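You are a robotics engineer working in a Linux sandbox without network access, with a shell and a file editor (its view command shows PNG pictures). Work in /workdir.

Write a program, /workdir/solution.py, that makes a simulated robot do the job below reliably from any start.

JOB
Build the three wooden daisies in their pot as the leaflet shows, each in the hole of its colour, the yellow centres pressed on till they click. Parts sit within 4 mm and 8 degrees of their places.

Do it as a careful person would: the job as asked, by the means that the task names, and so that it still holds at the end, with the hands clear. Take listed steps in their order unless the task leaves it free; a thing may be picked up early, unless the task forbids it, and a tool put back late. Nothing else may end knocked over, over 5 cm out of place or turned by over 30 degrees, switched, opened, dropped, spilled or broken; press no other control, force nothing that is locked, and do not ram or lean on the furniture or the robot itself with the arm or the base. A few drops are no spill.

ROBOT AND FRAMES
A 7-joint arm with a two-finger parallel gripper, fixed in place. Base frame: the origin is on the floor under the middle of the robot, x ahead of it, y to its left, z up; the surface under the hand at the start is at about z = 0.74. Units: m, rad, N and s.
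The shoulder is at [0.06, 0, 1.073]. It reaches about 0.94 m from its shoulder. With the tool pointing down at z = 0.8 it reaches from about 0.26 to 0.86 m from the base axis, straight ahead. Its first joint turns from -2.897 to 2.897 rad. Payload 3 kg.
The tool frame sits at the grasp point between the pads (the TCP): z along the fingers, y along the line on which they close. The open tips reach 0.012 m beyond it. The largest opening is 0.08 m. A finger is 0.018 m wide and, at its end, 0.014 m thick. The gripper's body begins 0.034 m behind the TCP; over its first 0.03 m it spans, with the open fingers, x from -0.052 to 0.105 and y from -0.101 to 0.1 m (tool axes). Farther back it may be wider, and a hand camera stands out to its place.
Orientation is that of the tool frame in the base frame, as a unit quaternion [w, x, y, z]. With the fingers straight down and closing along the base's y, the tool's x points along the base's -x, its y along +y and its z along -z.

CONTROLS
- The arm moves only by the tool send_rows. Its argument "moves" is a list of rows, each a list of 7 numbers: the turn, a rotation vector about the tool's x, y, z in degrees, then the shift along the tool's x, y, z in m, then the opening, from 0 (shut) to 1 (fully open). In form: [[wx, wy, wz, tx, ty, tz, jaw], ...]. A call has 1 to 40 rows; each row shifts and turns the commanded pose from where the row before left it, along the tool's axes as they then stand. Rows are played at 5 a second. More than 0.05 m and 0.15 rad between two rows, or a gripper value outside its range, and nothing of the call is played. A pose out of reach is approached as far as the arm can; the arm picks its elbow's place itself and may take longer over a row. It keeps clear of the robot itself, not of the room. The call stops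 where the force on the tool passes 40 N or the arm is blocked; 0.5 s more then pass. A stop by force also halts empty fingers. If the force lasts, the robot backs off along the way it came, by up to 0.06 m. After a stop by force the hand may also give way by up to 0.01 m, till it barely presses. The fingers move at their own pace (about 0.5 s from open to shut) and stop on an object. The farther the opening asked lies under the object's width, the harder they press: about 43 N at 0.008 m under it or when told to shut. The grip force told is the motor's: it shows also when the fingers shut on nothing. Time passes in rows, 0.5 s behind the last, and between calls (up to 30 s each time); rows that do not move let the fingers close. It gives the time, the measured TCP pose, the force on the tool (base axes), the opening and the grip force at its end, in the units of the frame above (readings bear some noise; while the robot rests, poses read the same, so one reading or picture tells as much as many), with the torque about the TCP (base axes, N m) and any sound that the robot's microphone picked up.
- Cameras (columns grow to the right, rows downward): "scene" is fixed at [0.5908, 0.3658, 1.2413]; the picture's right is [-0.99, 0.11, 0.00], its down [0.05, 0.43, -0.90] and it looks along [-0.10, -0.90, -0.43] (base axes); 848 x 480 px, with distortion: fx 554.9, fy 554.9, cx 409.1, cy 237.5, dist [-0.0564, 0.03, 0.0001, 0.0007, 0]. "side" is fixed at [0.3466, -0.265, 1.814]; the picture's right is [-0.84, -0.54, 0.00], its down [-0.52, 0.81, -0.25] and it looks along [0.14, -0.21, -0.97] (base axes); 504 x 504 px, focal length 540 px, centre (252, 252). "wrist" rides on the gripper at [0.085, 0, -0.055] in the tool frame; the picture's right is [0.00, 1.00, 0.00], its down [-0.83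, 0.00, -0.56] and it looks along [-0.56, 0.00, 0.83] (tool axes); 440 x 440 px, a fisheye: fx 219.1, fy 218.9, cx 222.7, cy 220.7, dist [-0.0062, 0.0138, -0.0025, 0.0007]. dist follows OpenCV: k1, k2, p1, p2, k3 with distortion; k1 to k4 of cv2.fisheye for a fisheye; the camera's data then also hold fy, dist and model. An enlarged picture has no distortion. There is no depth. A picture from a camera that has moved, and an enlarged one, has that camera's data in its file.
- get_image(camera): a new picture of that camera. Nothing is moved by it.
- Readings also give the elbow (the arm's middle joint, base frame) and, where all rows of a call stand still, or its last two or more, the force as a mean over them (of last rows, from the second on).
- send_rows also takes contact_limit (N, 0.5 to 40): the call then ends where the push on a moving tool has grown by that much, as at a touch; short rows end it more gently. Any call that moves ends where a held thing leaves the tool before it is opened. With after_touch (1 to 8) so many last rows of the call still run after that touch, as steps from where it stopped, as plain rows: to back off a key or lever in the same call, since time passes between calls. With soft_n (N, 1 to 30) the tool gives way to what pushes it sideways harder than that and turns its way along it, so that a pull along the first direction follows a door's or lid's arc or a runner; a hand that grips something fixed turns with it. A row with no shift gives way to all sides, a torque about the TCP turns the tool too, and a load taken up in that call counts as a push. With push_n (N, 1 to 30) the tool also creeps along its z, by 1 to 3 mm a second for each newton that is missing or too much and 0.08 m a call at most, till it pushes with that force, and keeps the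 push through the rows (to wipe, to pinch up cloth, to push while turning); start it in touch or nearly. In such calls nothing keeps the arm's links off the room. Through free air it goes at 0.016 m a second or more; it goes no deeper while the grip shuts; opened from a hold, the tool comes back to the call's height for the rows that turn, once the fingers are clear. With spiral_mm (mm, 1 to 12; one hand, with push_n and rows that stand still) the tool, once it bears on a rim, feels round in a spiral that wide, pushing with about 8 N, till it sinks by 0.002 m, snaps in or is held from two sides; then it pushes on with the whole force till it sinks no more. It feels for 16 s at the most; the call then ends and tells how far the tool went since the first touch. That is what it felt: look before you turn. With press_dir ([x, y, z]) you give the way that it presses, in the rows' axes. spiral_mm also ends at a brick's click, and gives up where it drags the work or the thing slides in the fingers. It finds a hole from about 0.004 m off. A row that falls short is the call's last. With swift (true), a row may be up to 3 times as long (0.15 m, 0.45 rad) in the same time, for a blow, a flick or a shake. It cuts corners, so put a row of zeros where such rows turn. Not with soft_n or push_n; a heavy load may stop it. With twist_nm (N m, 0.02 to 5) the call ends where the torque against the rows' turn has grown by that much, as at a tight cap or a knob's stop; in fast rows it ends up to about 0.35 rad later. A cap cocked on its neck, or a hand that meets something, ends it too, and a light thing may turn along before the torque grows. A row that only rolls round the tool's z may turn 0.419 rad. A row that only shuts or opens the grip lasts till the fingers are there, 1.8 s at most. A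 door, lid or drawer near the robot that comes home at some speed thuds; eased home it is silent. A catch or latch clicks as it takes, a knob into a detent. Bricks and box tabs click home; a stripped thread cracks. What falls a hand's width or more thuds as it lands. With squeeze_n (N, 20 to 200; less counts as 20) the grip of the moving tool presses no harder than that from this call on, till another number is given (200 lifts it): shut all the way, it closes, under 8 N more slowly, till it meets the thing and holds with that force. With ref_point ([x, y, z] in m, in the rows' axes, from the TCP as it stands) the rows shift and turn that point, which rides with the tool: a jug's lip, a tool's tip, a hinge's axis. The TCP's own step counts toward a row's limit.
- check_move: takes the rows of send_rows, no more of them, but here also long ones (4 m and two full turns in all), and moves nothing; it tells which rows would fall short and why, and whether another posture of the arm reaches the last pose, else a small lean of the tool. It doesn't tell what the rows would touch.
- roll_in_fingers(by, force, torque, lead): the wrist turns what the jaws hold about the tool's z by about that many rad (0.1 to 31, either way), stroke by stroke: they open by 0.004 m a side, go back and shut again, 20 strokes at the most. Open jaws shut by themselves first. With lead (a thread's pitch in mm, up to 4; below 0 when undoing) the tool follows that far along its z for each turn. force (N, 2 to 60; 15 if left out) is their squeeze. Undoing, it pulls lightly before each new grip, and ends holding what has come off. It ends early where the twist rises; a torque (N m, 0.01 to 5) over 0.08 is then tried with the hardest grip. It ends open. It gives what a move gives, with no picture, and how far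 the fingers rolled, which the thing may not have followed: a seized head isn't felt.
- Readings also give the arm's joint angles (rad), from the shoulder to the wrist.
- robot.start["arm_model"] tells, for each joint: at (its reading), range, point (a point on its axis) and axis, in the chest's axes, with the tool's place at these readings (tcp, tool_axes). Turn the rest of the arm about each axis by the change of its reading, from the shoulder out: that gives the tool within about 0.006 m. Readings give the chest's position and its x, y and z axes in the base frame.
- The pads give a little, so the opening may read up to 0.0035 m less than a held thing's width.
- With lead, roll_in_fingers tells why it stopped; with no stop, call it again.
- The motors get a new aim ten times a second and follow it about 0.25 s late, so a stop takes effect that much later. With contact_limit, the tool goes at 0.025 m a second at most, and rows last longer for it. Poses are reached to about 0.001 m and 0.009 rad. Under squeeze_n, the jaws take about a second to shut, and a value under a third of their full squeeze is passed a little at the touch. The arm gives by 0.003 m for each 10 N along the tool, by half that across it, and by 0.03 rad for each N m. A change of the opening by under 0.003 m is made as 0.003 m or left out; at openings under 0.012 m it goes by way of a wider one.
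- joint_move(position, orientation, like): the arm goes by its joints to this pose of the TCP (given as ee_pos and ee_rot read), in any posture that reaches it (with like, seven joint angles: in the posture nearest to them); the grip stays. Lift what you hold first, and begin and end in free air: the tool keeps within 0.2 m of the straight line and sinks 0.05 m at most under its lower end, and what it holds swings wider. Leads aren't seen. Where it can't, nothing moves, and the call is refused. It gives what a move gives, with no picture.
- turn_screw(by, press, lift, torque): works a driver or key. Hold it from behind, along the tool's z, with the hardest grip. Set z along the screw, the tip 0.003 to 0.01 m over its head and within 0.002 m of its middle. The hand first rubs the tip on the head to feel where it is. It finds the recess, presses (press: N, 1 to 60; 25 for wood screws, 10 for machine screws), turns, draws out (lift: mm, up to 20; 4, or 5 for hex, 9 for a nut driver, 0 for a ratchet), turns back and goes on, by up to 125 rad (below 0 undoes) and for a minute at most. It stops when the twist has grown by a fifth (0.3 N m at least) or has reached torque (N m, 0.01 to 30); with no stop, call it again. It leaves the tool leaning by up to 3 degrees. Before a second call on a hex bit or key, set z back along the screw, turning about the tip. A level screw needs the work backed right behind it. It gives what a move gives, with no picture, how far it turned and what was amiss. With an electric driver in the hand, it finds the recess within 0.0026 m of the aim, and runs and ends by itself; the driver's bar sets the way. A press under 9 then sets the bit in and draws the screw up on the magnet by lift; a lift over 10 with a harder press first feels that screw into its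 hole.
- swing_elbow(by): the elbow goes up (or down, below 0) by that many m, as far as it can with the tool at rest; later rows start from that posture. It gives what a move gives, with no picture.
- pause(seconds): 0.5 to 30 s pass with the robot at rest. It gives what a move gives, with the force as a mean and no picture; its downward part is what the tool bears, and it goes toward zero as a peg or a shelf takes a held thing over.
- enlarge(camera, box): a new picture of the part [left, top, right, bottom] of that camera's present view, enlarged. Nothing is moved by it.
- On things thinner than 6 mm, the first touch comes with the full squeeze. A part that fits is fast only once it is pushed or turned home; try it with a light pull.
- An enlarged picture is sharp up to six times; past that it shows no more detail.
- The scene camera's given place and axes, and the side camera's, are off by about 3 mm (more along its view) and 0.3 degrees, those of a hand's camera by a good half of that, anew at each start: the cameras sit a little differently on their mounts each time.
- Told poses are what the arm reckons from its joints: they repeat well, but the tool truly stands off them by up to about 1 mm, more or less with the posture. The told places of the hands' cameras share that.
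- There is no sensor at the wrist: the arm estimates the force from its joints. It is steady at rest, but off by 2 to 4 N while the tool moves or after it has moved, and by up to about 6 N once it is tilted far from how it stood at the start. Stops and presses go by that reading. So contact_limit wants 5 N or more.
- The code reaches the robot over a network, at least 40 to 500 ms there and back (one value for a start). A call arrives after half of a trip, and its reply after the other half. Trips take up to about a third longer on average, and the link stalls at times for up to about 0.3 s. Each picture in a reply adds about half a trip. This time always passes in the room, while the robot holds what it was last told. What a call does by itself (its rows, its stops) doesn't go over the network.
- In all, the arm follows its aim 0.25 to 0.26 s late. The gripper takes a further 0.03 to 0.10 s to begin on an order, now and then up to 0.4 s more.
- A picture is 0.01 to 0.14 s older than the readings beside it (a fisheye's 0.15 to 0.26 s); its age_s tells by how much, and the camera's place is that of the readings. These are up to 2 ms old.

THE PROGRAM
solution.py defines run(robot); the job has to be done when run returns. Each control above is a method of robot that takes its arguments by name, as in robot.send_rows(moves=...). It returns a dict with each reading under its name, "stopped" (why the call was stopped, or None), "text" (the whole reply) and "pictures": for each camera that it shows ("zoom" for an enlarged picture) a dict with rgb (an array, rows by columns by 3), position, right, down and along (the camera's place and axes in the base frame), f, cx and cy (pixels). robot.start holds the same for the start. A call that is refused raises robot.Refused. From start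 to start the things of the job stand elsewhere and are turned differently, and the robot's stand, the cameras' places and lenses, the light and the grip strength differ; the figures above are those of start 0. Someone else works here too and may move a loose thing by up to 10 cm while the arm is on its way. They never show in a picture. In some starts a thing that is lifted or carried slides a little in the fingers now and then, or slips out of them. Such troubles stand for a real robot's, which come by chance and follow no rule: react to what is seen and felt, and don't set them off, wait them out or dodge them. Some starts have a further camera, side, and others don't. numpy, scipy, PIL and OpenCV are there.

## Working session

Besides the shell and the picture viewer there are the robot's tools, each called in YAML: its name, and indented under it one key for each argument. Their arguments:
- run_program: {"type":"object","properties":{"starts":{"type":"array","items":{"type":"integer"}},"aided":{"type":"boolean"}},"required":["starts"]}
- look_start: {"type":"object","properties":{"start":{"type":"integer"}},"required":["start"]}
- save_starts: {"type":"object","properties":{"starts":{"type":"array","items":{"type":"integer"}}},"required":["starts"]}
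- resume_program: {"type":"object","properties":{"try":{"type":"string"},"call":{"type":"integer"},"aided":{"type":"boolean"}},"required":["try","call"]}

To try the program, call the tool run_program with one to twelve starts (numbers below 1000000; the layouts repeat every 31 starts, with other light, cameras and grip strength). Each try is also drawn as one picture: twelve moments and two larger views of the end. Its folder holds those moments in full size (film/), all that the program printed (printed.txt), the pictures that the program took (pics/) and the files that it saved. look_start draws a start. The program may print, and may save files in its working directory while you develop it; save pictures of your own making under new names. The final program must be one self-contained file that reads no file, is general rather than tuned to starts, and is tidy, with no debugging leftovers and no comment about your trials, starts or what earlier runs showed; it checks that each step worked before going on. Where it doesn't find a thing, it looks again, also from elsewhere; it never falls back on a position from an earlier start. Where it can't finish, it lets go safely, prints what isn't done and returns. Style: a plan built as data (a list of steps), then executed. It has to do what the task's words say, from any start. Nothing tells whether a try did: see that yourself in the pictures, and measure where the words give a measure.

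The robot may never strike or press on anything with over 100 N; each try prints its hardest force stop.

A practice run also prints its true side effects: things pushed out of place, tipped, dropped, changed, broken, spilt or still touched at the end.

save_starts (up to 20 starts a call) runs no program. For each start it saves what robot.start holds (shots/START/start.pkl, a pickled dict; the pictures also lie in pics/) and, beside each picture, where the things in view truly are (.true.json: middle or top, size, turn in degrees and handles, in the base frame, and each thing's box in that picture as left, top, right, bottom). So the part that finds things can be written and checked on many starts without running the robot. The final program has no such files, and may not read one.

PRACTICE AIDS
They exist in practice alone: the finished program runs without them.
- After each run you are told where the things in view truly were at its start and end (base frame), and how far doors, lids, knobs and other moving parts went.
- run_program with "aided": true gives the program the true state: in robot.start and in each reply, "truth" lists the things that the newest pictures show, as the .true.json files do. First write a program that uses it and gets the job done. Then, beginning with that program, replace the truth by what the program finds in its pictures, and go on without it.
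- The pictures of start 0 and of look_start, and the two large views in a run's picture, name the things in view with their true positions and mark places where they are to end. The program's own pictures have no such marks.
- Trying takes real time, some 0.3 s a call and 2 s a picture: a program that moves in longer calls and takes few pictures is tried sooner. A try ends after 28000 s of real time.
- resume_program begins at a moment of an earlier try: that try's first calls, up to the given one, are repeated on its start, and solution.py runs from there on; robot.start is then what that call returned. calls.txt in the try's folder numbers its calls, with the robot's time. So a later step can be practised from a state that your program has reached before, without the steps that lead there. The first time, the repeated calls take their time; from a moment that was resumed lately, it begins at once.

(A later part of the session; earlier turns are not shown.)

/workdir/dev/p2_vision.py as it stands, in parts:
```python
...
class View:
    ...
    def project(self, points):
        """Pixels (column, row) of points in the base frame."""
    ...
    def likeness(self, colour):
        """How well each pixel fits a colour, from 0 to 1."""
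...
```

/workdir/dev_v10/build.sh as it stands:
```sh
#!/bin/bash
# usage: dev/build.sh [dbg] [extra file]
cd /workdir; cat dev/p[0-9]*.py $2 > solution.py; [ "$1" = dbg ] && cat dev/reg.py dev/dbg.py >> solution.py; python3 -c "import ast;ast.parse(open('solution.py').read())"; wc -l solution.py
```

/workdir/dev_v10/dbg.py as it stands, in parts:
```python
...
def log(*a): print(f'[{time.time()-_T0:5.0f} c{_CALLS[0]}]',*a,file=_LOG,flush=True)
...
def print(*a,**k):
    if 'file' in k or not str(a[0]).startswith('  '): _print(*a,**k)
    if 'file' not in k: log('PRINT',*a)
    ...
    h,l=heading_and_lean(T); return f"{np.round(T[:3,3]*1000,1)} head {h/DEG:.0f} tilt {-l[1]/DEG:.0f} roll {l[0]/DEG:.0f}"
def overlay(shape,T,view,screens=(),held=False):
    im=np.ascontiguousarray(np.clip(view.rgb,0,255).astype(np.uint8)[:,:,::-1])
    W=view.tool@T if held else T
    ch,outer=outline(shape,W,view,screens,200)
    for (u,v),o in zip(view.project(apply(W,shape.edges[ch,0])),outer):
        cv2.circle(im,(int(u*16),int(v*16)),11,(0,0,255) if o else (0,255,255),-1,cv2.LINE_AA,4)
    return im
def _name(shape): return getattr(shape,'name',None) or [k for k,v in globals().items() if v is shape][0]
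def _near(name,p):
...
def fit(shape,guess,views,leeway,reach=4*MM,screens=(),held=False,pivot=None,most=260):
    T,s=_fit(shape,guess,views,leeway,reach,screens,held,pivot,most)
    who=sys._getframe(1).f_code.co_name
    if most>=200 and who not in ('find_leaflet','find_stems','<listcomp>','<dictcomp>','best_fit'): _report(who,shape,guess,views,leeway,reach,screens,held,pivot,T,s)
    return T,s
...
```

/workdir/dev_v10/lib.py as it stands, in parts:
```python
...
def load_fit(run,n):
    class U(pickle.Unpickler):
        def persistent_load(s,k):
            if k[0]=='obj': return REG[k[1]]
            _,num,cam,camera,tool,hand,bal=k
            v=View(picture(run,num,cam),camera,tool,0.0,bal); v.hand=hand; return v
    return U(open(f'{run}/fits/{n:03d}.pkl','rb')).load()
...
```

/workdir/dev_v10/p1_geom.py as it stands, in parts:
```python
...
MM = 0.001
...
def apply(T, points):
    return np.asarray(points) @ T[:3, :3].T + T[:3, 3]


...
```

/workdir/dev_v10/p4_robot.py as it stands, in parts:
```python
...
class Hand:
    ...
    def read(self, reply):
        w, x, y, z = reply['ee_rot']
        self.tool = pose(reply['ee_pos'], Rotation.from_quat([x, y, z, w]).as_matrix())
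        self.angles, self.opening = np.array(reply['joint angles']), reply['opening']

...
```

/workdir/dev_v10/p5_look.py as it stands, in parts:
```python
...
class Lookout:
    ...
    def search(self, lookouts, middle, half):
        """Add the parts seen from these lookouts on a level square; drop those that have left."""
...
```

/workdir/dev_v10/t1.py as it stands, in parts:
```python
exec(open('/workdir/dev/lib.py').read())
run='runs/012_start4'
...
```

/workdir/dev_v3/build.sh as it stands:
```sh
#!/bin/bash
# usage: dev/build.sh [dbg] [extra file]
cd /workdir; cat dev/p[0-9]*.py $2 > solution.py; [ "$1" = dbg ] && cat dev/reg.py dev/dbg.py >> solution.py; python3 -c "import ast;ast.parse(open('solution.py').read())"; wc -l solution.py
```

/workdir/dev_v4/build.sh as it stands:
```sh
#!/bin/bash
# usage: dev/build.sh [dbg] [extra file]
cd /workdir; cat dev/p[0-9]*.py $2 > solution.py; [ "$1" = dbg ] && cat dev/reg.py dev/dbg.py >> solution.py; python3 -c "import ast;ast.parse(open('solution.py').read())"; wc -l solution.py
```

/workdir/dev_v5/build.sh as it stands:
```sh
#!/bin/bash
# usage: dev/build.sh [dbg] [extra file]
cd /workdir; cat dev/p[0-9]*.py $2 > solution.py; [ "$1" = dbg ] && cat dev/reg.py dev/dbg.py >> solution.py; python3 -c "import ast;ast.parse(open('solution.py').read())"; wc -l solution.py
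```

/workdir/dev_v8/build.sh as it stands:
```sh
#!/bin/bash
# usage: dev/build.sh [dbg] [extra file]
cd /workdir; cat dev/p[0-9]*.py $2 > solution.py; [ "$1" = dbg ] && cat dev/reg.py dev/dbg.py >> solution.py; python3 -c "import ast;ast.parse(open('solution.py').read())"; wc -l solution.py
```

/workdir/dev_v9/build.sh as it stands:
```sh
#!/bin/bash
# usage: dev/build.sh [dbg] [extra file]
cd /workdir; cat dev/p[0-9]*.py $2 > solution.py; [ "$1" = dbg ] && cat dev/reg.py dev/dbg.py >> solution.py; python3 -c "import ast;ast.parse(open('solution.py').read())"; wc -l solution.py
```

run_program:
  starts: [362,327,351,375,332,345,340,305,338,303]
  aided: true

```text
start 362: the program ran to its end; ended at 34 s after 53 calls; force stops 0; side effects: none; picture: runs/055_start362/film.png
truly, at the start (base frame, m): short stem middle [0.8, 0.27, 0.804], turned -90.0 degrees; leaf sleeve middle [0.81, 0.206, 0.762], turned 96.0 degrees; large blue bloom middle [0.755, -0.033, 0.756], turned 34.0 degrees; medium stem middle [0.8, 0.34, 0.818], turned -90.0 degrees; leaf sleeve middle [0.753, 0.298, 0.762], turned -121.0 degrees; large pink bloom middle [0.841, -0.173, 0.756], turned -143.0 degrees; small white bloom middle [0.685, -0.04, 0.759], turned -90.0 degrees; long stem middle [0.8, 0.41, 0.833], turned -90.0 degrees; leaf sleeve middle [0.724, 0.491, 0.762], turned -114.0 degrees; large white bloom middle [0.79, -0.301, 0.748], turned 8.0 degrees; small pink bloom middle [0.685, -0.125, 0.759], turned -90.0 degrees; daisy centre middle [0.599, -0.001, 0.756], turned 153.0 degrees; daisy centre middle [0.598, 0.372, 0.756], turned 166.0 degrees; daisy centre middle [0.533, 0.383, 0.756], turned 155.0 degrees; daisy pot middle [0.68, 0.12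, 0.777], turned -90.0 degrees; daisy work board middle [0.7, 0.12, 0.756], turned -90.0 degrees
truly, at the end (base frame, m): short stem middle [0.8, 0.27, 0.804], turned -90.0 degrees; leaf sleeve middle [0.81, 0.206, 0.762], turned 96.0 degrees; large blue bloom middle [0.755, -0.033, 0.756], turned 34.0 degrees; medium stem middle [0.8, 0.34, 0.818], turned -90.0 degrees; leaf sleeve middle [0.753, 0.298, 0.762], turned -121.0 degrees; large pink bloom middle [0.841, -0.173, 0.756], turned -143.0 degrees; small white bloom middle [0.685, -0.04, 0.759], turned -90.0 degrees; long stem middle [0.8, 0.41, 0.833], turned -90.0 degrees; leaf sleeve middle [0.724, 0.491, 0.762], turned -114.0 degrees; large white bloom middle [0.79, -0.301, 0.748], turned 8.0 degrees; small pink bloom middle [0.685, -0.125, 0.759], turned -90.0 degrees; daisy centre middle [0.599, -0.001, 0.756], turned 153.0 degrees; daisy centre middle [0.598, 0.372, 0.756], turned 166.0 degrees; daisy centre middle [0.533, 0.383, 0.756], turned 155.0 degrees; daisy pot middle [0.68, 0.12, 0.777], turned -90.0 degrees; daisy work board middle [0.7, 0.12, 0.756], turned -90.0 degrees

start 327: the program ran to its end; ended at 45 s after 52 calls; force stops 0; side effects: none; picture: runs/055_start327/film.png
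truly, at the start (base frame, m): short stem middle [0.75, 0.22, 0.804], turned -90.0 degrees; leaf sleeve middle [0.747, 0.177, 0.762], turned 167.0 degrees; large blue bloom middle [0.756, 0.091, 0.756], turned 158.0 degrees; medium stem middle [0.75, 0.29, 0.818], turned -90.0 degrees; leaf sleeve middle [0.64, 0.29, 0.762], turned 0.0 degrees; large pink bloom middle [0.636, -0.308, 0.756], turned -139.0 degrees; small white bloom middle [0.635, -0.09, 0.759], turned -90.0 degrees; long stem middle [0.75, 0.36, 0.833], turned -90.0 degrees; leaf sleeve middle [0.674, 0.326, 0.762], turned -165.0 degrees; large white bloom middle [0.763, -0.27, 0.756], turned 141.0 degrees; small pink bloom middle [0.635, -0.175, 0.759], turned -90.0 degrees; daisy centre middle [0.54, 0.22, 0.756], turned -90.0 degrees; daisy centre middle [0.559, 0.321, 0.756], turned 168.0 degrees; daisy centre middle [0.423, 0.281, 0.747], turned -92.0 degrees; daisy pot middle [0.63, 0.07, 0.777], turned -90.0 degrees; daisy work board middle [0.65, 0.07, 0.756], turned -90.0 degrees
truly, at the end (base frame, m): short stem middle [0.75, 0.22, 0.804], turned -90.0 degrees; leaf sleeve middle [0.747, 0.177, 0.762], turned 167.0 degrees; large blue bloom middle [0.756, 0.091, 0.756], turned 158.0 degrees; medium stem middle [0.75, 0.29, 0.818], turned -90.0 degrees; leaf sleeve middle [0.64, 0.29, 0.762], turned 0.0 degrees; large pink bloom middle [0.636, -0.308, 0.756], turned -139.0 degrees; small white bloom middle [0.635, -0.09, 0.759], turned -90.0 degrees; long stem middle [0.75, 0.36, 0.833], turned -90.0 degrees; leaf sleeve middle [0.674, 0.326, 0.762], turned -165.0 degrees; large white bloom middle [0.763, -0.27, 0.756], turned 141.0 degrees; small pink bloom middle [0.635, -0.175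, 0.759], turned -90.0 degrees; daisy centre middle [0.54, 0.22, 0.756], turned -90.0 degrees; daisy centre middle [0.559, 0.321, 0.756], turned 168.0 degrees; daisy centre middle [0.423, 0.281, 0.747], turned -92.0 degrees; daisy pot middle [0.63, 0.07, 0.777], turned -90.0 degrees; daisy work board middle [0.65, 0.07, 0.756], turned -90.0 degrees

start 351: the program ran to its end; ended at 49 s after 53 calls; force stops 0; side effects: none; picture: runs/055_start351/film.png
truly, at the start (base frame, m): short stem middle [0.8, 0.12, 0.804], turned -90.0 degrees; leaf sleeve middle [0.759, 0.101, 0.762], turned -118.0 degrees; large blue bloom middle [0.839, -0.103, 0.756], turned 89.0 degrees; medium stem middle [0.8, 0.19, 0.818], turned -90.0 degrees; leaf sleeve middle [0.817, 0.074, 0.762], turned -137.0 degrees; large pink bloom middle [0.832, -0.298, 0.756], turned -2.0 degrees; small white bloom middle [0.685, -0.19, 0.759], turned -90.0 degrees; long stem middle [0.8, 0.26, 0.833], turned -90.0 degrees; leaf sleeve middle [0.756, 0.245, 0.762], turned -117.0 degrees; large white bloom middle [0.751, -0.378, 0.756], turned -123.0 degrees; small pink bloom middle [0.685, -0.275, 0.759], turned -90.0 degrees; daisy centre middle [0.576, -0.052, 0.756], turned 174.0 degrees; daisy centre middle [0.548, 0.225, 0.756], turned 173.0 degrees; daisy centre middle [0.61, 0.236, 0.756], turned -49.0 degrees; daisy pot middle [0.68, -0.03, 0.777], turned -90.0 degrees
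truly, at the end (base frame, m): short stem middle [0.8, 0.12, 0.804], turned -90.0 degrees; leaf sleeve middle [0.759, 0.101, 0.762], turned -118.0 degrees; large blue bloom middle [0.839, -0.103, 0.756], turned 89.0 degrees; medium stem middle [0.8, 0.19, 0.818], turned -90.0 degrees; leaf sleeve middle [0.817, 0.074, 0.762], turned -137.0 degrees; large pink bloom middle [0.832, -0.298, 0.756], turned -2.0 degrees; small white bloom middle [0.685, -0.19, 0.759], turned -90.0 degrees; long stem middle [0.8, 0.26, 0.833], turned -90.0 degrees; leaf sleeve middle [0.756, 0.245, 0.762], turned -117.0 degrees; large white bloom middle [0.751, -0.378, 0.756], turned -123.0 degrees; small pink bloom middle [0.685, -0.275, 0.759], turned -90.0 degrees; daisy centre middle [0.576, -0.052, 0.756], turned 174.0 degrees; daisy centre middle [0.548, 0.225, 0.756], turned 173.0 degrees; daisy centre middle [0.61, 0.236, 0.756], turned -49.0 degrees; daisy pot middle [0.68, -0.03, 0.777], turned -90.0 degrees; daisy work board middle [0.7, -0.03, 0.756], turned -90.0 degrees

start 375: the program ran to its end; ended at 47 s after 52 calls; force stops 0; side effects: none; picture: runs/055_start375/film.png
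truly, at the start (base frame, m): short stem middle [0.75, 0.27, 0.804], turned -90.0 degrees; leaf sleeve middle [0.705, 0.273, 0.762], turned -57.0 degrees; large blue bloom middle [0.767, 0.106, 0.756], turned -146.0 degrees; medium stem middle [0.75, 0.34, 0.818], turned -90.0 degrees; leaf sleeve middle [0.625, 0.324, 0.762], turned -101.0 degrees; large pink bloom middle [0.69, -0.186, 0.756], turned -83.0 degrees; small white bloom middle [0.635, -0.04, 0.759], turned -90.0 degrees; long stem middle [0.75, 0.41, 0.833], turned -90.0 degrees; leaf sleeve middle [0.64, 0.459, 0.762], turned 16.0 degrees; large white bloom middle [0.682, -0.299, 0.752], turned -4.0 degrees; small pink bloom middle [0.635, -0.125, 0.759], turned -90.0 degrees; daisy centre middle [0.509, 0.083, 0.756], turned -128.0 degrees; daisy centre middle [0.53, 0.355, 0.756], turned 31.0 degrees; daisy centre middle [0.372, 0.303, 0.747], turned -115.0 degrees
truly, at the end (base frame, m): short stem middle [0.75, 0.27, 0.804], turned -90.0 degrees; leaf sleeve middle [0.705, 0.273, 0.762], turned -57.0 degrees; large blue bloom middle [0.767, 0.106, 0.756], turned -146.0 degrees; medium stem middle [0.75, 0.34, 0.818], turned -90.0 degrees; leaf sleeve middle [0.625, 0.324, 0.762], turned -101.0 degrees; large pink bloom middle [0.69, -0.186, 0.756], turned -83.0 degrees; small white bloom middle [0.635, -0.04, 0.759], turned -90.0 degrees; long stem middle [0.75, 0.41, 0.833], turned -90.0 degrees; leaf sleeve middle [0.64, 0.459, 0.762], turned 16.0 degrees; large white bloom middle [0.682, -0.299, 0.752], turned -4.0 degrees; small pink bloom middle [0.635, -0.125, 0.759], turned -90.0 degrees; daisy centre middle [0.509, 0.083, 0.756], turned -128.0 degrees; daisy centre middle [0.53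, 0.355, 0.756], turned 31.0 degrees; daisy centre middle [0.372, 0.303, 0.747], turned -115.0 degrees; daisy pot middle [0.63, 0.12, 0.777], turned -90.0 degrees; daisy work board middle [0.65, 0.12, 0.756], turned -90.0 degrees

start 332: the program ran to its end; ended at 34 s after 52 calls; force stops 0; side effects: none; picture: runs/055_start332/film.png
truly, at the start (base frame, m): short stem middle [0.75, 0.12, 0.804], turned -90.0 degrees; leaf sleeve middle [0.773, 0.071, 0.762], turned 11.0 degrees; large blue bloom middle [0.71, -0.152, 0.756], turned 103.0 degrees; medium stem middle [0.75, 0.19, 0.818], turned -90.0 degrees; leaf sleeve middle [0.626, 0.135, 0.762], turned -93.0 degrees; large pink bloom middle [0.75, -0.431, 0.756], turned 68.0 degrees; small white bloom middle [0.635, -0.19, 0.759], turned -90.0 degrees; long stem middle [0.75, 0.26, 0.833], turned -90.0 degrees; leaf sleeve middle [0.672, 0.222, 0.762], turned 160.0 degrees; large white bloom middle [0.647, -0.346, 0.756], turned -159.0 degrees; small pink bloom middle [0.635, -0.275, 0.759], turned -90.0 degrees; daisy centre middle [0.54, 0.12, 0.756], turned -90.0 degrees; daisy centre middle [0.556, 0.281, 0.756], turned -89.0 degrees; daisy centre middle [0.516, 0.235, 0.756], turned 168.0 degrees
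truly, at the end (base frame, m): short stem middle [0.75, 0.12, 0.804], turned -90.0 degrees; leaf sleeve middle [0.773, 0.071, 0.762], turned 11.0 degrees; large blue bloom middle [0.71, -0.152, 0.756], turned 103.0 degrees; medium stem middle [0.75, 0.19, 0.818], turned -90.0 degrees; leaf sleeve middle [0.626, 0.135, 0.762], turned -93.0 degrees; large pink bloom middle [0.75, -0.431, 0.756], turned 68.0 degrees; small white bloom middle [0.635, -0.19, 0.759], turned -90.0 degrees; long stem middle [0.75, 0.26, 0.833], turned -90.0 degrees; leaf sleeve middle [0.672, 0.222, 0.762], turned 160.0 degrees; large white bloom middle [0.647, -0.346, 0.756], turned -159.0 degrees; small pink bloom middle [0.635, -0.275, 0.759], turned -90.0 degrees; daisy centre middle [0.54, 0.12, 0.756], turned -90.0 degrees; daisy centre middle [0.556, 0.281, 0.756], turned -89.0 degrees; daisy centre middle [0.516, 0.235, 0.756], turned 168.0 degrees; daisy pot middle [0.63, -0.03, 0.777], turned -90.0 degrees; daisy work board middle [0.65, -0.03, 0.756], turned -90.0 degrees

start 345: the program ran to its end; ended at 32 s after 52 calls; force stops 0; side effects: none; picture: runs/055_start345/film.png
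truly, at the start (base frame, m): short stem middle [0.75, 0.22, 0.804], turned -90.0 degrees; leaf sleeve middle [0.789, 0.095, 0.762], turned 12.0 degrees; large blue bloom middle [0.76, 0.014, 0.756], turned -37.0 degrees; medium stem middle [0.75, 0.29, 0.818], turned -90.0 degrees; leaf sleeve middle [0.694, 0.243, 0.762], turned -82.0 degrees; large pink bloom middle [0.656, -0.301, 0.756], turned -119.0 degrees; small white bloom middle [0.635, -0.09, 0.759], turned -90.0 degrees; long stem middle [0.75, 0.36, 0.833], turned -90.0 degrees; leaf sleeve middle [0.799, 0.353, 0.762], turned -24.0 degrees; large white bloom middle [0.754, -0.177, 0.756], turned 138.0 degrees; small pink bloom middle [0.635, -0.175, 0.759], turned -90.0 degrees; daisy centre middle [0.54, 0.22, 0.756], turned -90.0 degrees; daisy centre middle [0.497, 0.306, 0.756], turned -154.0 degrees; daisy centre middle [0.561, 0.435, 0.756], turned -84.0 degrees
truly, at the end (base frame, m): short stem middle [0.75, 0.22, 0.804], turned -90.0 degrees; leaf sleeve middle [0.789, 0.095, 0.762], turned 12.0 degrees; large blue bloom middle [0.76, 0.014, 0.756], turned -37.0 degrees; medium stem middle [0.75, 0.29, 0.818], turned -90.0 degrees; leaf sleeve middle [0.694, 0.243, 0.762], turned -82.0 degrees; large pink bloom middle [0.656, -0.301, 0.756], turned -119.0 degrees; small white bloom middle [0.635, -0.09, 0.759], turned -90.0 degrees; long stem middle [0.75, 0.36, 0.833], turned -90.0 degrees; leaf sleeve middle [0.799, 0.353, 0.762], turned -24.0 degrees; large white bloom middle [0.754, -0.177, 0.756], turned 138.0 degrees; small pink bloom middle [0.635, -0.175, 0.759], turned -90.0 degrees; daisy centre middle [0.54, 0.22, 0.756], turned -90.0 degrees; daisy centre middle [0.497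, 0.306, 0.756], turned -154.0 degrees; daisy centre middle [0.561, 0.435, 0.756], turned -84.0 degrees; daisy pot middle [0.63, 0.07, 0.777], turned -90.0 degrees; daisy work board middle [0.65, 0.07, 0.756], turned -90.0 degrees

start 340: the program ran to its end; ended at 45 s after 52 calls; force stops 0; side effects: none; picture: runs/055_start340/film.png
truly, at the start (base frame, m): short stem middle [0.75, 0.17, 0.804], turned -90.0 degrees; leaf sleeve middle [0.758, 0.056, 0.762], turned 47.0 degrees; large blue bloom middle [0.698, -0.115, 0.756], turned 176.0 degrees; medium stem middle [0.75, 0.24, 0.818], turned -90.0 degrees; leaf sleeve middle [0.779, -0.007, 0.762], turned -166.0 degrees; large pink bloom middle [0.641, -0.325, 0.756], turned 52.0 degrees; small white bloom middle [0.635, -0.14, 0.759], turned -90.0 degrees; long stem middle [0.75, 0.31, 0.833], turned -90.0 degrees; leaf sleeve middle [0.694, 0.259, 0.762], turned -132.0 degrees; large white bloom middle [0.765, -0.312, 0.756], turned 164.0 degrees; small pink bloom middle [0.635, -0.225, 0.759], turned -90.0 degrees; daisy centre middle [0.54, 0.17, 0.756], turned -90.0 degrees; daisy centre middle [0.532, 0.257, 0.756], turned 30.0 degrees; daisy centre middle [0.453, 0.313, 0.747], turned 17.0 degrees; daisy pot middle [0.63, 0.02, 0.777], turned -90.0 degrees; daisy work board middle [0.65, 0.02, 0.756], turned -90.0 degrees
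truly, at the end (base frame, m): short stem middle [0.75, 0.17, 0.804], turned -90.0 degrees; leaf sleeve middle [0.758, 0.056, 0.762], turned 47.0 degrees; large blue bloom middle [0.698, -0.115, 0.756], turned 176.0 degrees; medium stem middle [0.75, 0.24, 0.818], turned -90.0 degrees; leaf sleeve middle [0.779, -0.007, 0.762], turned -166.0 degrees; large pink bloom middle [0.641, -0.325, 0.756], turned 52.0 degrees; small white bloom middle [0.635, -0.14, 0.759], turned -90.0 degrees; long stem middle [0.75, 0.31, 0.833], turned -90.0 degrees; leaf sleeve middle [0.694, 0.259, 0.762], turned -132.0 degrees; large white bloom middle [0.765, -0.312, 0.756], turned 164.0 degrees; small pink bloom middle [0.635, -0.225, 0.759], turned -90.0 degrees; daisy centre middle [0.54, 0.17, 0.756], turned -90.0 degrees; daisy centre middle [0.532, 0.257, 0.756], turned 30.0 degrees; daisy centre middle [0.453, 0.313, 0.747], turned 17.0 degrees; daisy pot middle [0.63, 0.02, 0.777], turned -90.0 degrees; daisy work board middle [0.65, 0.02, 0.756], turned -90.0 degrees

start 305: the program ran to its end; ended at 64 s after 67 calls; force stops 0; side effects: none; picture: runs/055_start305/film.png
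truly, at the start (base frame, m): short stem middle [0.75, 0.12, 0.804], turned -90.0 degrees; leaf sleeve middle [0.66, 0.098, 0.762], turned 3.0 degrees; large blue bloom middle [0.702, -0.183, 0.756], turned 59.0 degrees; medium stem middle [0.75, 0.19, 0.818], turned -90.0 degrees; leaf sleeve middle [0.78, 0.029, 0.762], turned -166.0 degrees; large pink bloom middle [0.758, -0.266, 0.756], turned -157.0 degrees; small white bloom middle [0.635, -0.19, 0.759], turned -90.0 degrees; long stem middle [0.75, 0.26, 0.833], turned -90.0 degrees; leaf sleeve middle [0.768, 0.353, 0.762], turned 129.0 degrees; large white bloom middle [0.832, -0.375, 0.748], turned 133.0 degrees; small pink bloom middle [0.635, -0.275, 0.759], turned -90.0 degrees; daisy centre middle [0.54, 0.12, 0.756], turned -90.0 degrees; daisy centre middle [0.492, 0.223, 0.756], turned 51.0 degrees; daisy centre middle [0.521, 0.257, 0.756], turned 2.0 degrees
truly, at the end (base frame, m): short stem middle [0.75, 0.12, 0.804], turned -90.0 degrees; leaf sleeve middle [0.66, 0.098, 0.762], turned 3.0 degrees; large blue bloom middle [0.702, -0.183, 0.756], turned 59.0 degrees; medium stem middle [0.75, 0.19, 0.818], turned -90.0 degrees; leaf sleeve middle [0.78, 0.029, 0.762], turned -166.0 degrees; large pink bloom middle [0.758, -0.266, 0.756], turned -157.0 degrees; small white bloom middle [0.635, -0.19, 0.759], turned -90.0 degrees; long stem middle [0.75, 0.26, 0.833], turned -90.0 degrees; leaf sleeve middle [0.768, 0.353, 0.762], turned 129.0 degrees; large white bloom middle [0.832, -0.375, 0.748], turned 133.0 degrees; small pink bloom middle [0.635, -0.275, 0.759], turned -90.0 degrees; daisy centre middle [0.54, 0.12, 0.756], turned -90.0 degrees; daisy centre middle [0.492, 0.223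, 0.756], turned 51.0 degrees; daisy centre middle [0.521, 0.257, 0.756], turned 2.0 degrees; daisy pot middle [0.63, -0.03, 0.777], turned -90.0 degrees; daisy work board middle [0.65, -0.03, 0.756], turned -90.0 degrees

start 338: the program ran to its end; ended at 48 s after 60 calls; force stops 0; side effects: none; picture: runs/055_start338/film.png
truly, at the start (base frame, m): short stem middle [0.75, 0.17, 0.804], turned -90.0 degrees; leaf sleeve middle [0.8, 0.23, 0.762], turned 75.0 degrees; large blue bloom middle [0.75, -0.09, 0.756], turned 8.0 degrees; medium stem middle [0.75, 0.24, 0.818], turned -90.0 degrees; leaf sleeve middle [0.77, 0.09, 0.762], turned -131.0 degrees; large pink bloom middle [0.832, -0.319, 0.748], turned 26.0 degrees; small white bloom middle [0.635, -0.14, 0.759], turned -90.0 degrees; long stem middle [0.75, 0.31, 0.833], turned -90.0 degrees; leaf sleeve middle [0.684, 0.402, 0.762], turned 63.0 degrees; large white bloom middle [0.73, -0.215, 0.756], turned 92.0 degrees; small pink bloom middle [0.635, -0.225, 0.759], turned -90.0 degrees; daisy centre middle [0.53, -0.08, 0.756], turned -64.0 degrees; daisy centre middle [0.411, 0.292, 0.747], turned 92.0 degrees; daisy centre middle [0.524, 0.277, 0.756], turned 19.0 degrees
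truly, at the end (base frame, m): short stem middle [0.75, 0.17, 0.804], turned -90.0 degrees; leaf sleeve middle [0.8, 0.23, 0.762], turned 75.0 degrees; large blue bloom middle [0.75, -0.09, 0.756], turned 8.0 degrees; medium stem middle [0.75, 0.24, 0.818], turned -90.0 degrees; leaf sleeve middle [0.77, 0.09, 0.762], turned -131.0 degrees; large pink bloom middle [0.832, -0.319, 0.748], turned 26.0 degrees; small white bloom middle [0.635, -0.14, 0.759], turned -90.0 degrees; long stem middle [0.75, 0.31, 0.833], turned -90.0 degrees; leaf sleeve middle [0.684, 0.402, 0.762], turned 63.0 degrees; large white bloom middle [0.73, -0.215, 0.756], turned 92.0 degrees; small pink bloom middle [0.635, -0.225, 0.759], turned -90.0 degrees; daisy centre middle [0.53, -0.08, 0.756], turned -64.0 degrees; daisy centre middle [0.411, 0.292, 0.747], turned 92.0 degrees; daisy centre middle [0.524, 0.277, 0.756], turned 19.0 degrees; daisy pot middle [0.63, 0.02, 0.777], turned -90.0 degrees; daisy work board middle [0.65, 0.02, 0.756], turned -90.0 degrees

start 303: the program ran to its end; ended at 42 s after 53 calls; force stops 0; side effects: none; picture: runs/055_start303/film.png
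truly, at the start (base frame, m): short stem middle [0.8, 0.17, 0.804], turned -90.0 degrees; leaf sleeve middle [0.788, 0.034, 0.762], turned -20.0 degrees; large blue bloom middle [0.807, -0.09, 0.756], turned 166.0 degrees; medium stem middle [0.8, 0.24, 0.818], turned -90.0 degrees; leaf sleeve middle [0.689, 0.227, 0.762], turned -25.0 degrees; large pink bloom middle [0.78, -0.215, 0.756], turned -90.0 degrees; small white bloom middle [0.685, -0.14, 0.759], turned -90.0 degrees; long stem middle [0.8, 0.31, 0.833], turned -90.0 degrees; leaf sleeve middle [0.798, 0.36, 0.762], turned 20.0 degrees; large white bloom middle [0.822, -0.304, 0.756], turned 99.0 degrees; small pink bloom middle [0.685, -0.225, 0.759], turned -90.0 degrees; daisy centre middle [0.632, -0.11, 0.756], turned -101.0 degrees; daisy centre middle [0.61, 0.316, 0.756], turned -73.0 degrees; daisy centre middle [0.605, 0.357, 0.756], turned 69.0 degrees; daisy pot middle [0.68, 0.02, 0.777], turned -90.0 degrees; daisy work board middle [0.7, 0.02, 0.756], turned -90.0 degrees
truly, at the end (base frame, m): short stem middle [0.8, 0.17, 0.804], turned -90.0 degrees; leaf sleeve middle [0.788, 0.034, 0.762], turned -20.0 degrees; large blue bloom middle [0.807, -0.09, 0.756], turned 166.0 degrees; medium stem middle [0.8, 0.24, 0.818], turned -90.0 degrees; leaf sleeve middle [0.689, 0.227, 0.762], turned -25.0 degrees; large pink bloom middle [0.78, -0.215, 0.756], turned -90.0 degrees; small white bloom middle [0.685, -0.14, 0.759], turned -90.0 degrees; long stem middle [0.8, 0.31, 0.833], turned -90.0 degrees; leaf sleeve middle [0.798, 0.36, 0.762], turned 20.0 degrees; large white bloom middle [0.822, -0.304, 0.756], turned 99.0 degrees; small pink bloom middle [0.685, -0.225, 0.759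], turned -90.0 degrees; daisy centre middle [0.632, -0.11, 0.756], turned -101.0 degrees; daisy centre middle [0.61, 0.316, 0.756], turned -73.0 degrees; daisy centre middle [0.605, 0.357, 0.756], turned 69.0 degrees; daisy pot middle [0.68, 0.02, 0.777], turned -90.0 degrees; daisy work board middle [0.7, 0.02, 0.756], turned -90.0 degrees
```

```bash
cd /workdir && for r in runs/051_*; do echo "== $r $(grep balance $r/log.txt | cut -c1-150)"; grep -E "PRINT|-> None" $r/log.txt | cut -c1-130; grep -E "fit#[0-9]+ (survey|find_pot|measure_mount)" $r/log.txt | awk '{for(i=1;i<=NF;i++) if($i=="score") printf "%s:%s ",$(i-2),$(i+1)}'; echo; grep -B1 -E "identify .* -> [a-z]" $r/log.txt | grep refit | awk '{for(i=1;i<=NF;i++) if($i=="score") printf "%s-%s:%s ",$(i-3),$(i-2),$(i+1)}'; echo; done
```

```text
== runs/051_* 

grep: runs/051_*/log.txt: No such file or directory
grep: runs/051_*/log.txt: No such file or directory
grep: runs/051_*/log.txt: No such file or directory
grep: runs/051_*/log.txt: No such file or directory
```

```bash
cd /workdir && cat > sv.sh <<'E'
for r in runs/$1_*; do echo "== $r $(grep balance $r/log.txt | cut -c12-150)"; grep -E "PRINT|-> None" $r/log.txt | cut -c1-130; grep -E "fit#[0-9]+ (survey|find_pot|measure_mount)" $r/log.txt | awk '{for(i=1;i<=NF;i++) if($i=="score") printf "%s:%s ",substr($(i-2),1,4),$(i+1)}'; grep -B1 -E "identify .* -> [a-z]" $r/log.txt | grep refit | awk '{for(i=1;i<=NF;i++) if($i=="score") printf "%s:%s ",substr($(i-3),1,3),$(i+1)}'; echo; done
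E
bash sv.sh 055
```

```text
== runs/055_start303  balance [0.93 0.98 1.09] missing set()
POT:0.73 OPEN:0.81 POT:0.75 BOAR:0.65 pin:0.63 blu:0.72 whi:0.72 pin:0.65 lea:0.54 whi:0.79 lea:0.55 lea:0.54 yel:0.77 yel:0.77 yel:0.72 
== runs/055_start305  balance [0.99 0.98 1.03] missing set()
[  104 c58] identify white 1 at [342.38 167.5    8.  ] area 788 len 44 -> None 34.0s
POT:0.83 POT:0.82 OPEN:0.83 POT:0.84 BOAR:0.66 blu:0.79 pin:0.76 lea:0.64 pin:0.76 lea:0.60 lea:0.63 whi:0.80 yel:0.81 yel:0.83 yel:0.78 whi:0.64 
== runs/055_start327  balance [0.99 0.95 1.07] missing set()
POT:0.75 OPEN:0.80 POT:0.75 BOAR:0.55 blu:0.64 pin:0.68 pin:0.68 whi:0.51 lea:0.58 whi:0.77 lea:0.61 lea:0.59 yel:0.75 yel:0.65 yel:0.38 
== runs/055_start332  balance [0.91 0.97 1.12] missing set()
POT:0.78 OPEN:0.79 POT:0.76 BOAR:0.60 pin:0.60 blu:0.70 whi:0.76 pin:0.67 lea:0.60 whi:0.79 lea:0.61 lea:0.56 yel:0.77 yel:0.66 yel:0.64 
== runs/055_start338  balance [0.94 1.02 1.04] missing set()
POT:0.78 OPEN:0.81 POT:0.78 BOAR:0.62 blu:0.73 pin:0.58 whi:0.79 lea:0.60 pin:0.69 whi:0.77 lea:0.58 yel:0.81 yel:0.74 yel:0.60 lea:0.57 
== runs/055_start340  balance [0.97 0.98 1.05] missing set()
POT:0.77 OPEN:0.80 POT:0.77 BOAR:0.63 pin:0.67 blu:0.74 whi:0.77 pin:0.67 lea:0.61 lea:0.60 whi:0.80 lea:0.60 yel:0.81 yel:0.77 yel:0.55 
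== runs/055_start345  balance [0.92 0.99 1.09] missing set()
POT:0.83 OPEN:0.83 POT:0.83 BOAR:0.60 blu:0.72 pin:0.71 whi:0.77 pin:0.73 lea:0.62 lea:0.60 whi:0.83 lea:0.61 yel:0.76 yel:0.75 yel:0.74 
== runs/055_start351  balance [0.87 0.97 1.16] missing set()
POT:0.81 OPEN:0.78 POT:0.80 BOAR:0.61 blu:0.69 pin:0.65 whi:0.76 pin:0.71 lea:0.59 lea:0.58 whi:0.82 lea:0.61 yel:0.63 yel:0.77 yel:0.65 
== runs/055_start362  balance [0.89 0.99 1.13] missing set()
POT:0.69 OPEN:0.74 POT:0.70 BOAR:0.57 blu:0.65 pin:0.64 lea:0.52 pin:0.65 whi:0.73 lea:0.56 lea:0.58 whi:0.68 yel:0.41 yel:0.55 yel:0.51 
== runs/055_start375  balance [0.93 0.98 1.09] missing set()
POT:0.89 OPEN:0.79 POT:0.87 BOAR:0.68 blu:0.76 pin:0.74 pin:0.78 lea:0.62 lea:0.63 whi:0.84 lea:0.64 whi:0.75 yel:0.80 yel:0.81 yel:0.52 
```

```bash
cd /workdir && cat > /tmp/a7.py <<'E'
exec(open('dev/lib.py').read())
import re
exec(open('dev/dbg.py').read().split("def overlay")[1].join(["def overlay",""]).split("def _name")[0])
rows=[]
for run in ('runs/055_start327','runs/055_start362','runs/050_start244','runs/055_start375','runs/055_start340'):
    L=open(run+'/log.txt').read().splitlines()
    for i,l in enumerate(L):
        if re.search(r'identify yellow .* -> yellow',l):
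            m=re.search(r'fit#(\d+).*score ([\d.]+)',L[i-1])
            if float(m[2])>0.56: continue
            d=load_fit(run,int(m[1])); v=d['views'][0]; k=d['shape']
            px=v.project(apply(d['result'],k.middle)).round().astype(int); r=int(v.lens['f']*0.02/np.linalg.norm(v.eye-d['result'][:3,3]))
            cut=lambda im: cv2.resize(cv2.getRectSubPix(im,(2*r,2*r),tuple(map(float,px))),(190,190))
            raw=np.ascontiguousarray(v.lens['rgb'][:,:,::-1])
            t=np.vstack([cut(raw),cut(overlay(k,d['result'],v,d['screens'])),cut(cv2.cvtColor((v.likeness('yellow')*255).astype(np.uint8),cv2.COLOR_GRAY2BGR))])
            s=fit(k,d['result'],d['views'],(1,1,1,0,0,1),2*MM,d['screens'])[1]
            cv2.putText(t,f'{run[-3:]} #{m[1]} {s:.2f}',(3,14),0,.5,(0,0,255)); rows.append(t)
            print(run,m[1],raw[px[1],px[0]][::-1],raw[px[1]-r//4,px[0]][::-1],raw[px[1]+r//4,px[0]][::-1])
cv2.imwrite('/tmp/a7.png',np.hstack(rows))
E
python3 /tmp/a7.py
```

```text
runs/055_start327 37 [236 253 163] [237 252 197] [237 236 116]
runs/055_start362 29 [251 252 218] [251 251 229] [255 254 189]
runs/055_start362 32 [255 252 221] [255 255 233] [255 254 192]
runs/055_start362 35 [255 255 169] [255 255 192] [255 237  99]
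runs/050_start244 35 [232 233 148] [236 236 166] [232 222 113]
runs/050_start244 47 [232 195  65] [191 165  70] [255 230  98]
runs/055_start375 37 [244 210  77] [254 229  98] [218 182  48]
runs/055_start340 37 [231 192  62] [248 215  90] [190 154  44]
```

View /tmp/a7.png

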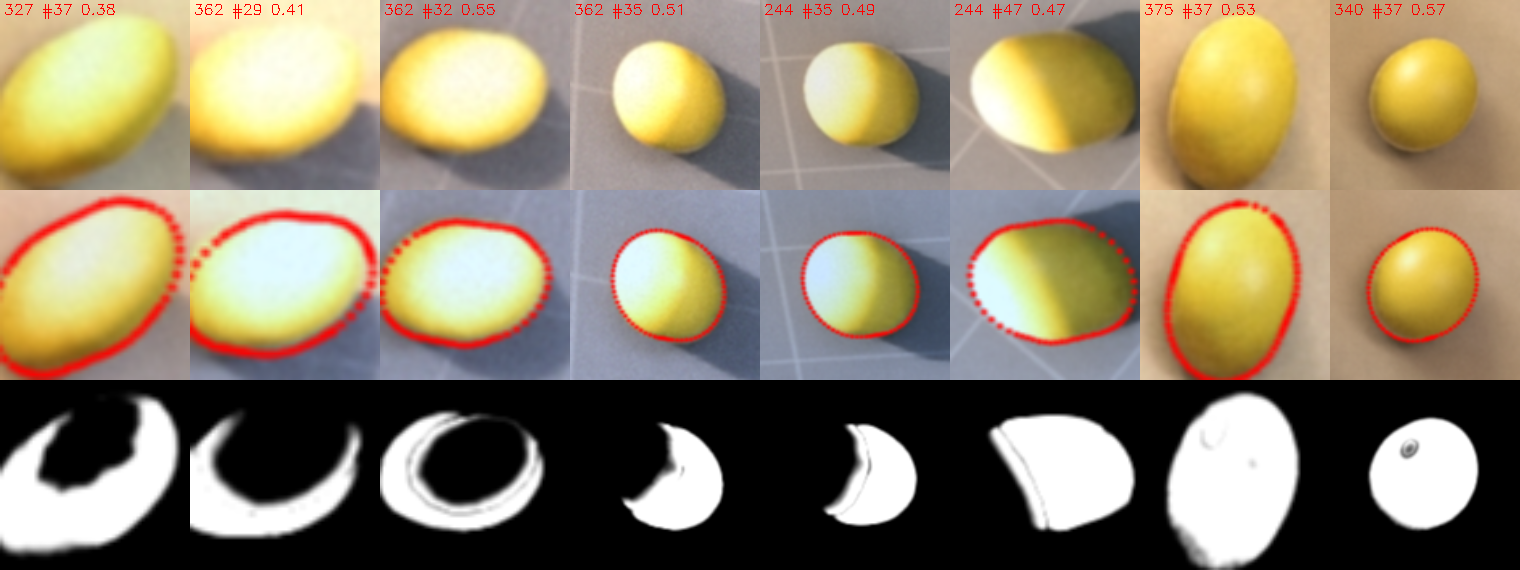

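```bash
cd /workdir && dev/build.sh dbg
```

```text
2489 solution.py
```

run_program:
  starts: [362,327,244]
  aided: true

```text
start 362: the program ran to its end; ended at 703 s after 531 calls; force stops 0; side effects: none; picture: runs/056_start362/film.png
truly, at the start (base frame, m): short stem middle [0.8, 0.27, 0.804], turned -90.0 degrees; leaf sleeve middle [0.81, 0.206, 0.762], turned 96.0 degrees; large blue bloom middle [0.755, -0.033, 0.756], turned 34.0 degrees; medium stem middle [0.8, 0.34, 0.818], turned -90.0 degrees; leaf sleeve middle [0.753, 0.298, 0.762], turned -121.0 degrees; large pink bloom middle [0.841, -0.173, 0.756], turned -143.0 degrees; small white bloom middle [0.685, -0.04, 0.759], turned -90.0 degrees; long stem middle [0.8, 0.41, 0.833], turned -90.0 degrees; leaf sleeve middle [0.724, 0.491, 0.762], turned -114.0 degrees; large white bloom middle [0.79, -0.301, 0.748], turned 8.0 degrees; small pink bloom middle [0.685, -0.125, 0.759], turned -90.0 degrees; daisy centre middle [0.599, -0.001, 0.756], turned 153.0 degrees; daisy centre middle [0.598, 0.372, 0.756], turned 166.0 degrees; daisy centre middle [0.533, 0.383, 0.756], turned 155.0 degrees; daisy pot middle [0.68, 0.12, 0.777], turned -90.0 degrees; daisy work board middle [0.7, 0.12, 0.756], turned -90.0 degrees
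truly, at the end (base frame, m): short stem middle [0.66, 0.085, 0.832], turned -164.0 degrees; leaf sleeve middle [0.72, 0.12, 0.818], turned 31.0 degrees; large blue bloom middle [0.66, 0.085, 0.867], turned 91.0 degrees; medium stem middle [0.66, 0.155, 0.846], turned -89.0 degrees; leaf sleeve middle [0.661, 0.085, 0.818], turned -90.0 degrees; large pink bloom middle [0.66, 0.155, 0.887], turned -161.0 degrees; small white bloom middle [0.661, 0.155, 0.898], turned -45.0 degrees; long stem middle [0.72, 0.12, 0.861], turned 120.0 degrees; leaf sleeve middle [0.66, 0.155, 0.818], turned 150.0 degrees; large white bloom middle [0.72, 0.12, 0.917], turned -53.0 degrees; small pink bloom middle [0.72, 0.12, 0.928], turned -45.0 degrees; daisy centre middle [0.72, 0.12, 0.94], turned 166.0 degrees; daisy centre middle [0.66, 0.155, 0.91], turned 123.0 degrees; daisy centre middle [0.66, 0.085, 0.882], turned -146.0 degrees; daisy pot middle [0.68, 0.12, 0.777], turned -90.0 degrees; daisy work board middle [0.7, 0.12, 0.756], turned -90.0 degrees
The three daisies are built.

start 327: the program ran to its end; ended at 880 s after 587 calls; force stops 0; side effects: none; picture: runs/056_start327/film.png
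truly, at the start (base frame, m): short stem middle [0.75, 0.22, 0.804], turned -90.0 degrees; leaf sleeve middle [0.747, 0.177, 0.762], turned 167.0 degrees; large blue bloom middle [0.756, 0.091, 0.756], turned 158.0 degrees; medium stem middle [0.75, 0.29, 0.818], turned -90.0 degrees; leaf sleeve middle [0.64, 0.29, 0.762], turned 0.0 degrees; large pink bloom middle [0.636, -0.308, 0.756], turned -139.0 degrees; small white bloom middle [0.635, -0.09, 0.759], turned -90.0 degrees; long stem middle [0.75, 0.36, 0.833], turned -90.0 degrees; leaf sleeve middle [0.674, 0.326, 0.762], turned -165.0 degrees; large white bloom middle [0.763, -0.27, 0.756], turned 141.0 degrees; small pink bloom middle [0.635, -0.175, 0.759], turned -90.0 degrees; daisy centre middle [0.54, 0.22, 0.756], turned -90.0 degrees; daisy centre middle [0.559, 0.321, 0.756], turned 168.0 degrees; daisy centre middle [0.423, 0.281, 0.747], turned -92.0 degrees; daisy pot middle [0.63, 0.07, 0.777], turned -90.0 degrees; daisy work board middle [0.65, 0.07, 0.756], turned -90.0 degrees
truly, at the end (base frame, m): short stem middle [0.61, 0.035, 0.832], turned -135.0 degrees; leaf sleeve middle [0.67, 0.071, 0.818], turned -150.0 degrees; large blue bloom middle [0.61, 0.035, 0.867], turned 54.0 degrees; medium stem middle [0.61, 0.105, 0.846], turned -105.0 degrees; leaf sleeve middle [0.61, 0.105, 0.818], turned -30.0 degrees; large pink bloom middle [0.61, 0.105, 0.887], turned -54.0 degrees; small white bloom middle [0.61, 0.105, 0.898], turned -45.0 degrees; long stem middle [0.67, 0.07, 0.861], turned 165.0 degrees; leaf sleeve middle [0.61, 0.035, 0.818], turned -89.0 degrees; large white bloom middle [0.67, 0.07, 0.917], turned -126.0 degrees; small pink bloom middle [0.67, 0.07, 0.928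], turned -45.0 degrees; daisy centre middle [0.61, 0.105, 0.91], turned -136.0 degrees; daisy centre middle [0.61, 0.035, 0.882], turned -49.0 degrees; daisy centre middle [0.67, 0.07, 0.94], turned -135.0 degrees; daisy pot middle [0.63, 0.07, 0.777], turned -90.0 degrees; daisy work board middle [0.65, 0.07, 0.756], turned -90.0 degrees
mount the leaf sleeve of the pink daisy: the arm stopped on its way: stopped in row 4: the held thing left the tool; the commanded pose is now the measured one
mount the leaf sleeve of the white daisy: the leaf sleeve is not where it was
mount the yellow centre of the white daisy: the yellow centre lies otherwise than it seemed
The three daisies are built.

start 244: the program ran to its end; ended at 638 s after 541 calls; force stops 0; side effects: none; picture: runs/056_start244/film.png
truly, at the start (base frame, m): short stem middle [0.75, 0.12, 0.804], turned -90.0 degrees; leaf sleeve middle [0.651, 0.082, 0.762], turned -86.0 degrees; large blue bloom middle [0.767, -0.162, 0.756], turned -161.0 degrees; medium stem middle [0.75, 0.19, 0.818], turned -90.0 degrees; leaf sleeve middle [0.742, 0.048, 0.762], turned -49.0 degrees; large pink bloom middle [0.654, -0.338, 0.756], turned 83.0 degrees; small white bloom middle [0.635, -0.19, 0.759], turned -90.0 degrees; long stem middle [0.75, 0.26, 0.833], turned -90.0 degrees; leaf sleeve middle [0.68, 0.344, 0.762], turned -74.0 degrees; large white bloom middle [0.765, -0.365, 0.756], turned -92.0 degrees; small pink bloom middle [0.635, -0.275, 0.759], turned -90.0 degrees; daisy centre middle [0.557, -0.153, 0.756], turned 89.0 degrees; daisy centre middle [0.45, 0.222, 0.749], turned 36.0 degrees; daisy centre middle [0.5, 0.251, 0.756], turned 153.0 degrees; daisy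 pot middle [0.63, -0.03, 0.777], turned -90.0 degrees
truly, at the end (base frame, m): short stem middle [0.61, -0.065, 0.832], turned 179.0 degrees; leaf sleeve middle [0.61, 0.005, 0.818], turned -30.0 degrees; large blue bloom middle [0.61, -0.065, 0.867], turned -126.0 degrees; medium stem middle [0.61, 0.005, 0.846], turned 179.0 degrees; leaf sleeve middle [0.67, -0.029, 0.818], turned 30.0 degrees; large pink bloom middle [0.61, 0.005, 0.887], turned 54.0 degrees; small white bloom middle [0.61, 0.005, 0.898], turned -135.0 degrees; long stem middle [0.67, -0.03, 0.861], turned -60.0 degrees; leaf sleeve middle [0.61, -0.065, 0.818], turned -90.0 degrees; large white bloom middle [0.671, -0.03, 0.917], turned -90.0 degrees; small pink bloom middle [0.67, -0.03, 0.928], turned -90.0 degrees; daisy centre middle [0.61, -0.065, 0.882], turned -122.0 degrees; daisy centre middle [0.67, -0.03, 0.94], turned -103.0 degrees; daisy centre middle [0.61, 0.005, 0.91], turned 107.0 degrees; daisy pot middle [0.63, -0.03, 0.777], turned -90.0 degrees; daisy work board middle [0.65, -0.03, 0.756], turned -90.0 degrees
The three daisies are built.
```

```bash
cd /workdir && wc -l solution.py && ls runs | tail -4 && for r in runs/056_*; do echo "== $r"; grep -E "fit#" $r/log.txt | awk '{for(i=1;i<=NF;i++) if($i=="score" && $(i+1)<0.45) print}' | cut -c1-215; done
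```

```text
2489 solution.py
055_start375
056_start244
056_start327
056_start362
== runs/056_start244
[  892 c492]   fit#134 measure_hold yellow centre held n=1 score 0.44 [-12.85  -0.01  13.33] moved [-1.04 -0.07  1.16] [-0.02 -0.09 -0.04] err [-1.66 -1.98 -3.09] (true yaw -104.0 tilt 1)
== runs/056_start327
[   84 c51]   fit#37 refit yellow centre n=2 score 0.39 [420.3 279.5 739.6] lean 22.9 spin 21.3 moved [-0.04  0.2  -0.35] [ 0.67 -0.78  0.19] err [ 0.13 -0.73 -0.47] (true yaw -92.0 tilt 0)
[   84 c51]   fit#38 refit yellow centre n=2 score 0.38 [421.4 278.8 743.2] lean 22.3 spin 21.6 moved [-0.34  1.66 -0.11] [-0.06 -0.61  0.28] err [ 1.12 -1.47  3.11] (true yaw -92.0 tilt 0)
[  501 c235]   fit#75 refit leaf sleeve n=1 score 0.00 [747.4 176.3 749.1] lean 0.2 spin 165.9 moved [0.03 0.17 0.03] [ 0.03 -0.17 -0.41] err [ 0.42 -0.7   0.09] (true yaw 167.0 tilt 0)
[  501 c235]   fit#76 refit leaf sleeve n=1 score 0.00 [747.4 176.5 749. ] lean 0.0 spin 165.8 moved [0.07 0.11 0.  ] [ 0.   -0.   -0.16] err [ 0.42 -0.53 -0.03] (true yaw 167.0 tilt 0)
== runs/056_start362
[   54 c54]   fit#28 refit yellow centre n=2 score 0.39 [533.7 383.3 749.1] lean 14.6 spin -30.6 moved [-0.11  0.15 -0.35] [0.1  0.14 1.41] err [ 2.03 -1.03  0.35] (true yaw 155.0 tilt 0)
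[   54 c54]   fit#29 refit yellow centre n=2 score 0.39 [534.  382.7 751. ] lean 14.2 spin -29.9 moved [-0.18  1.03 -0.05] [-0.17 -0.38  0.65] err [ 2.24 -1.61  2.28] (true yaw 155.0 tilt 0)
[  821 c386]   fit#101 refit yellow centre n=1 score 0.43 [534.4 384.3 750.2] lean 11.5 spin -45.7 moved [ 0.46  1.61 -0.77] [ 1.52 -2.78 -0.23] err [1.3  0.11 1.59] (true yaw 155.0 tilt 0)
[  828 c392]   fit#102 measure_hold yellow centre held n=1 score 0.41 [-8.19 -0.02 14.87] moved [-1.61 -0.05  0.87] [-0.18 -0.02  0.04] err [ 0.39  0.92 -0.41] (true yaw 155.0 tilt 2)
```

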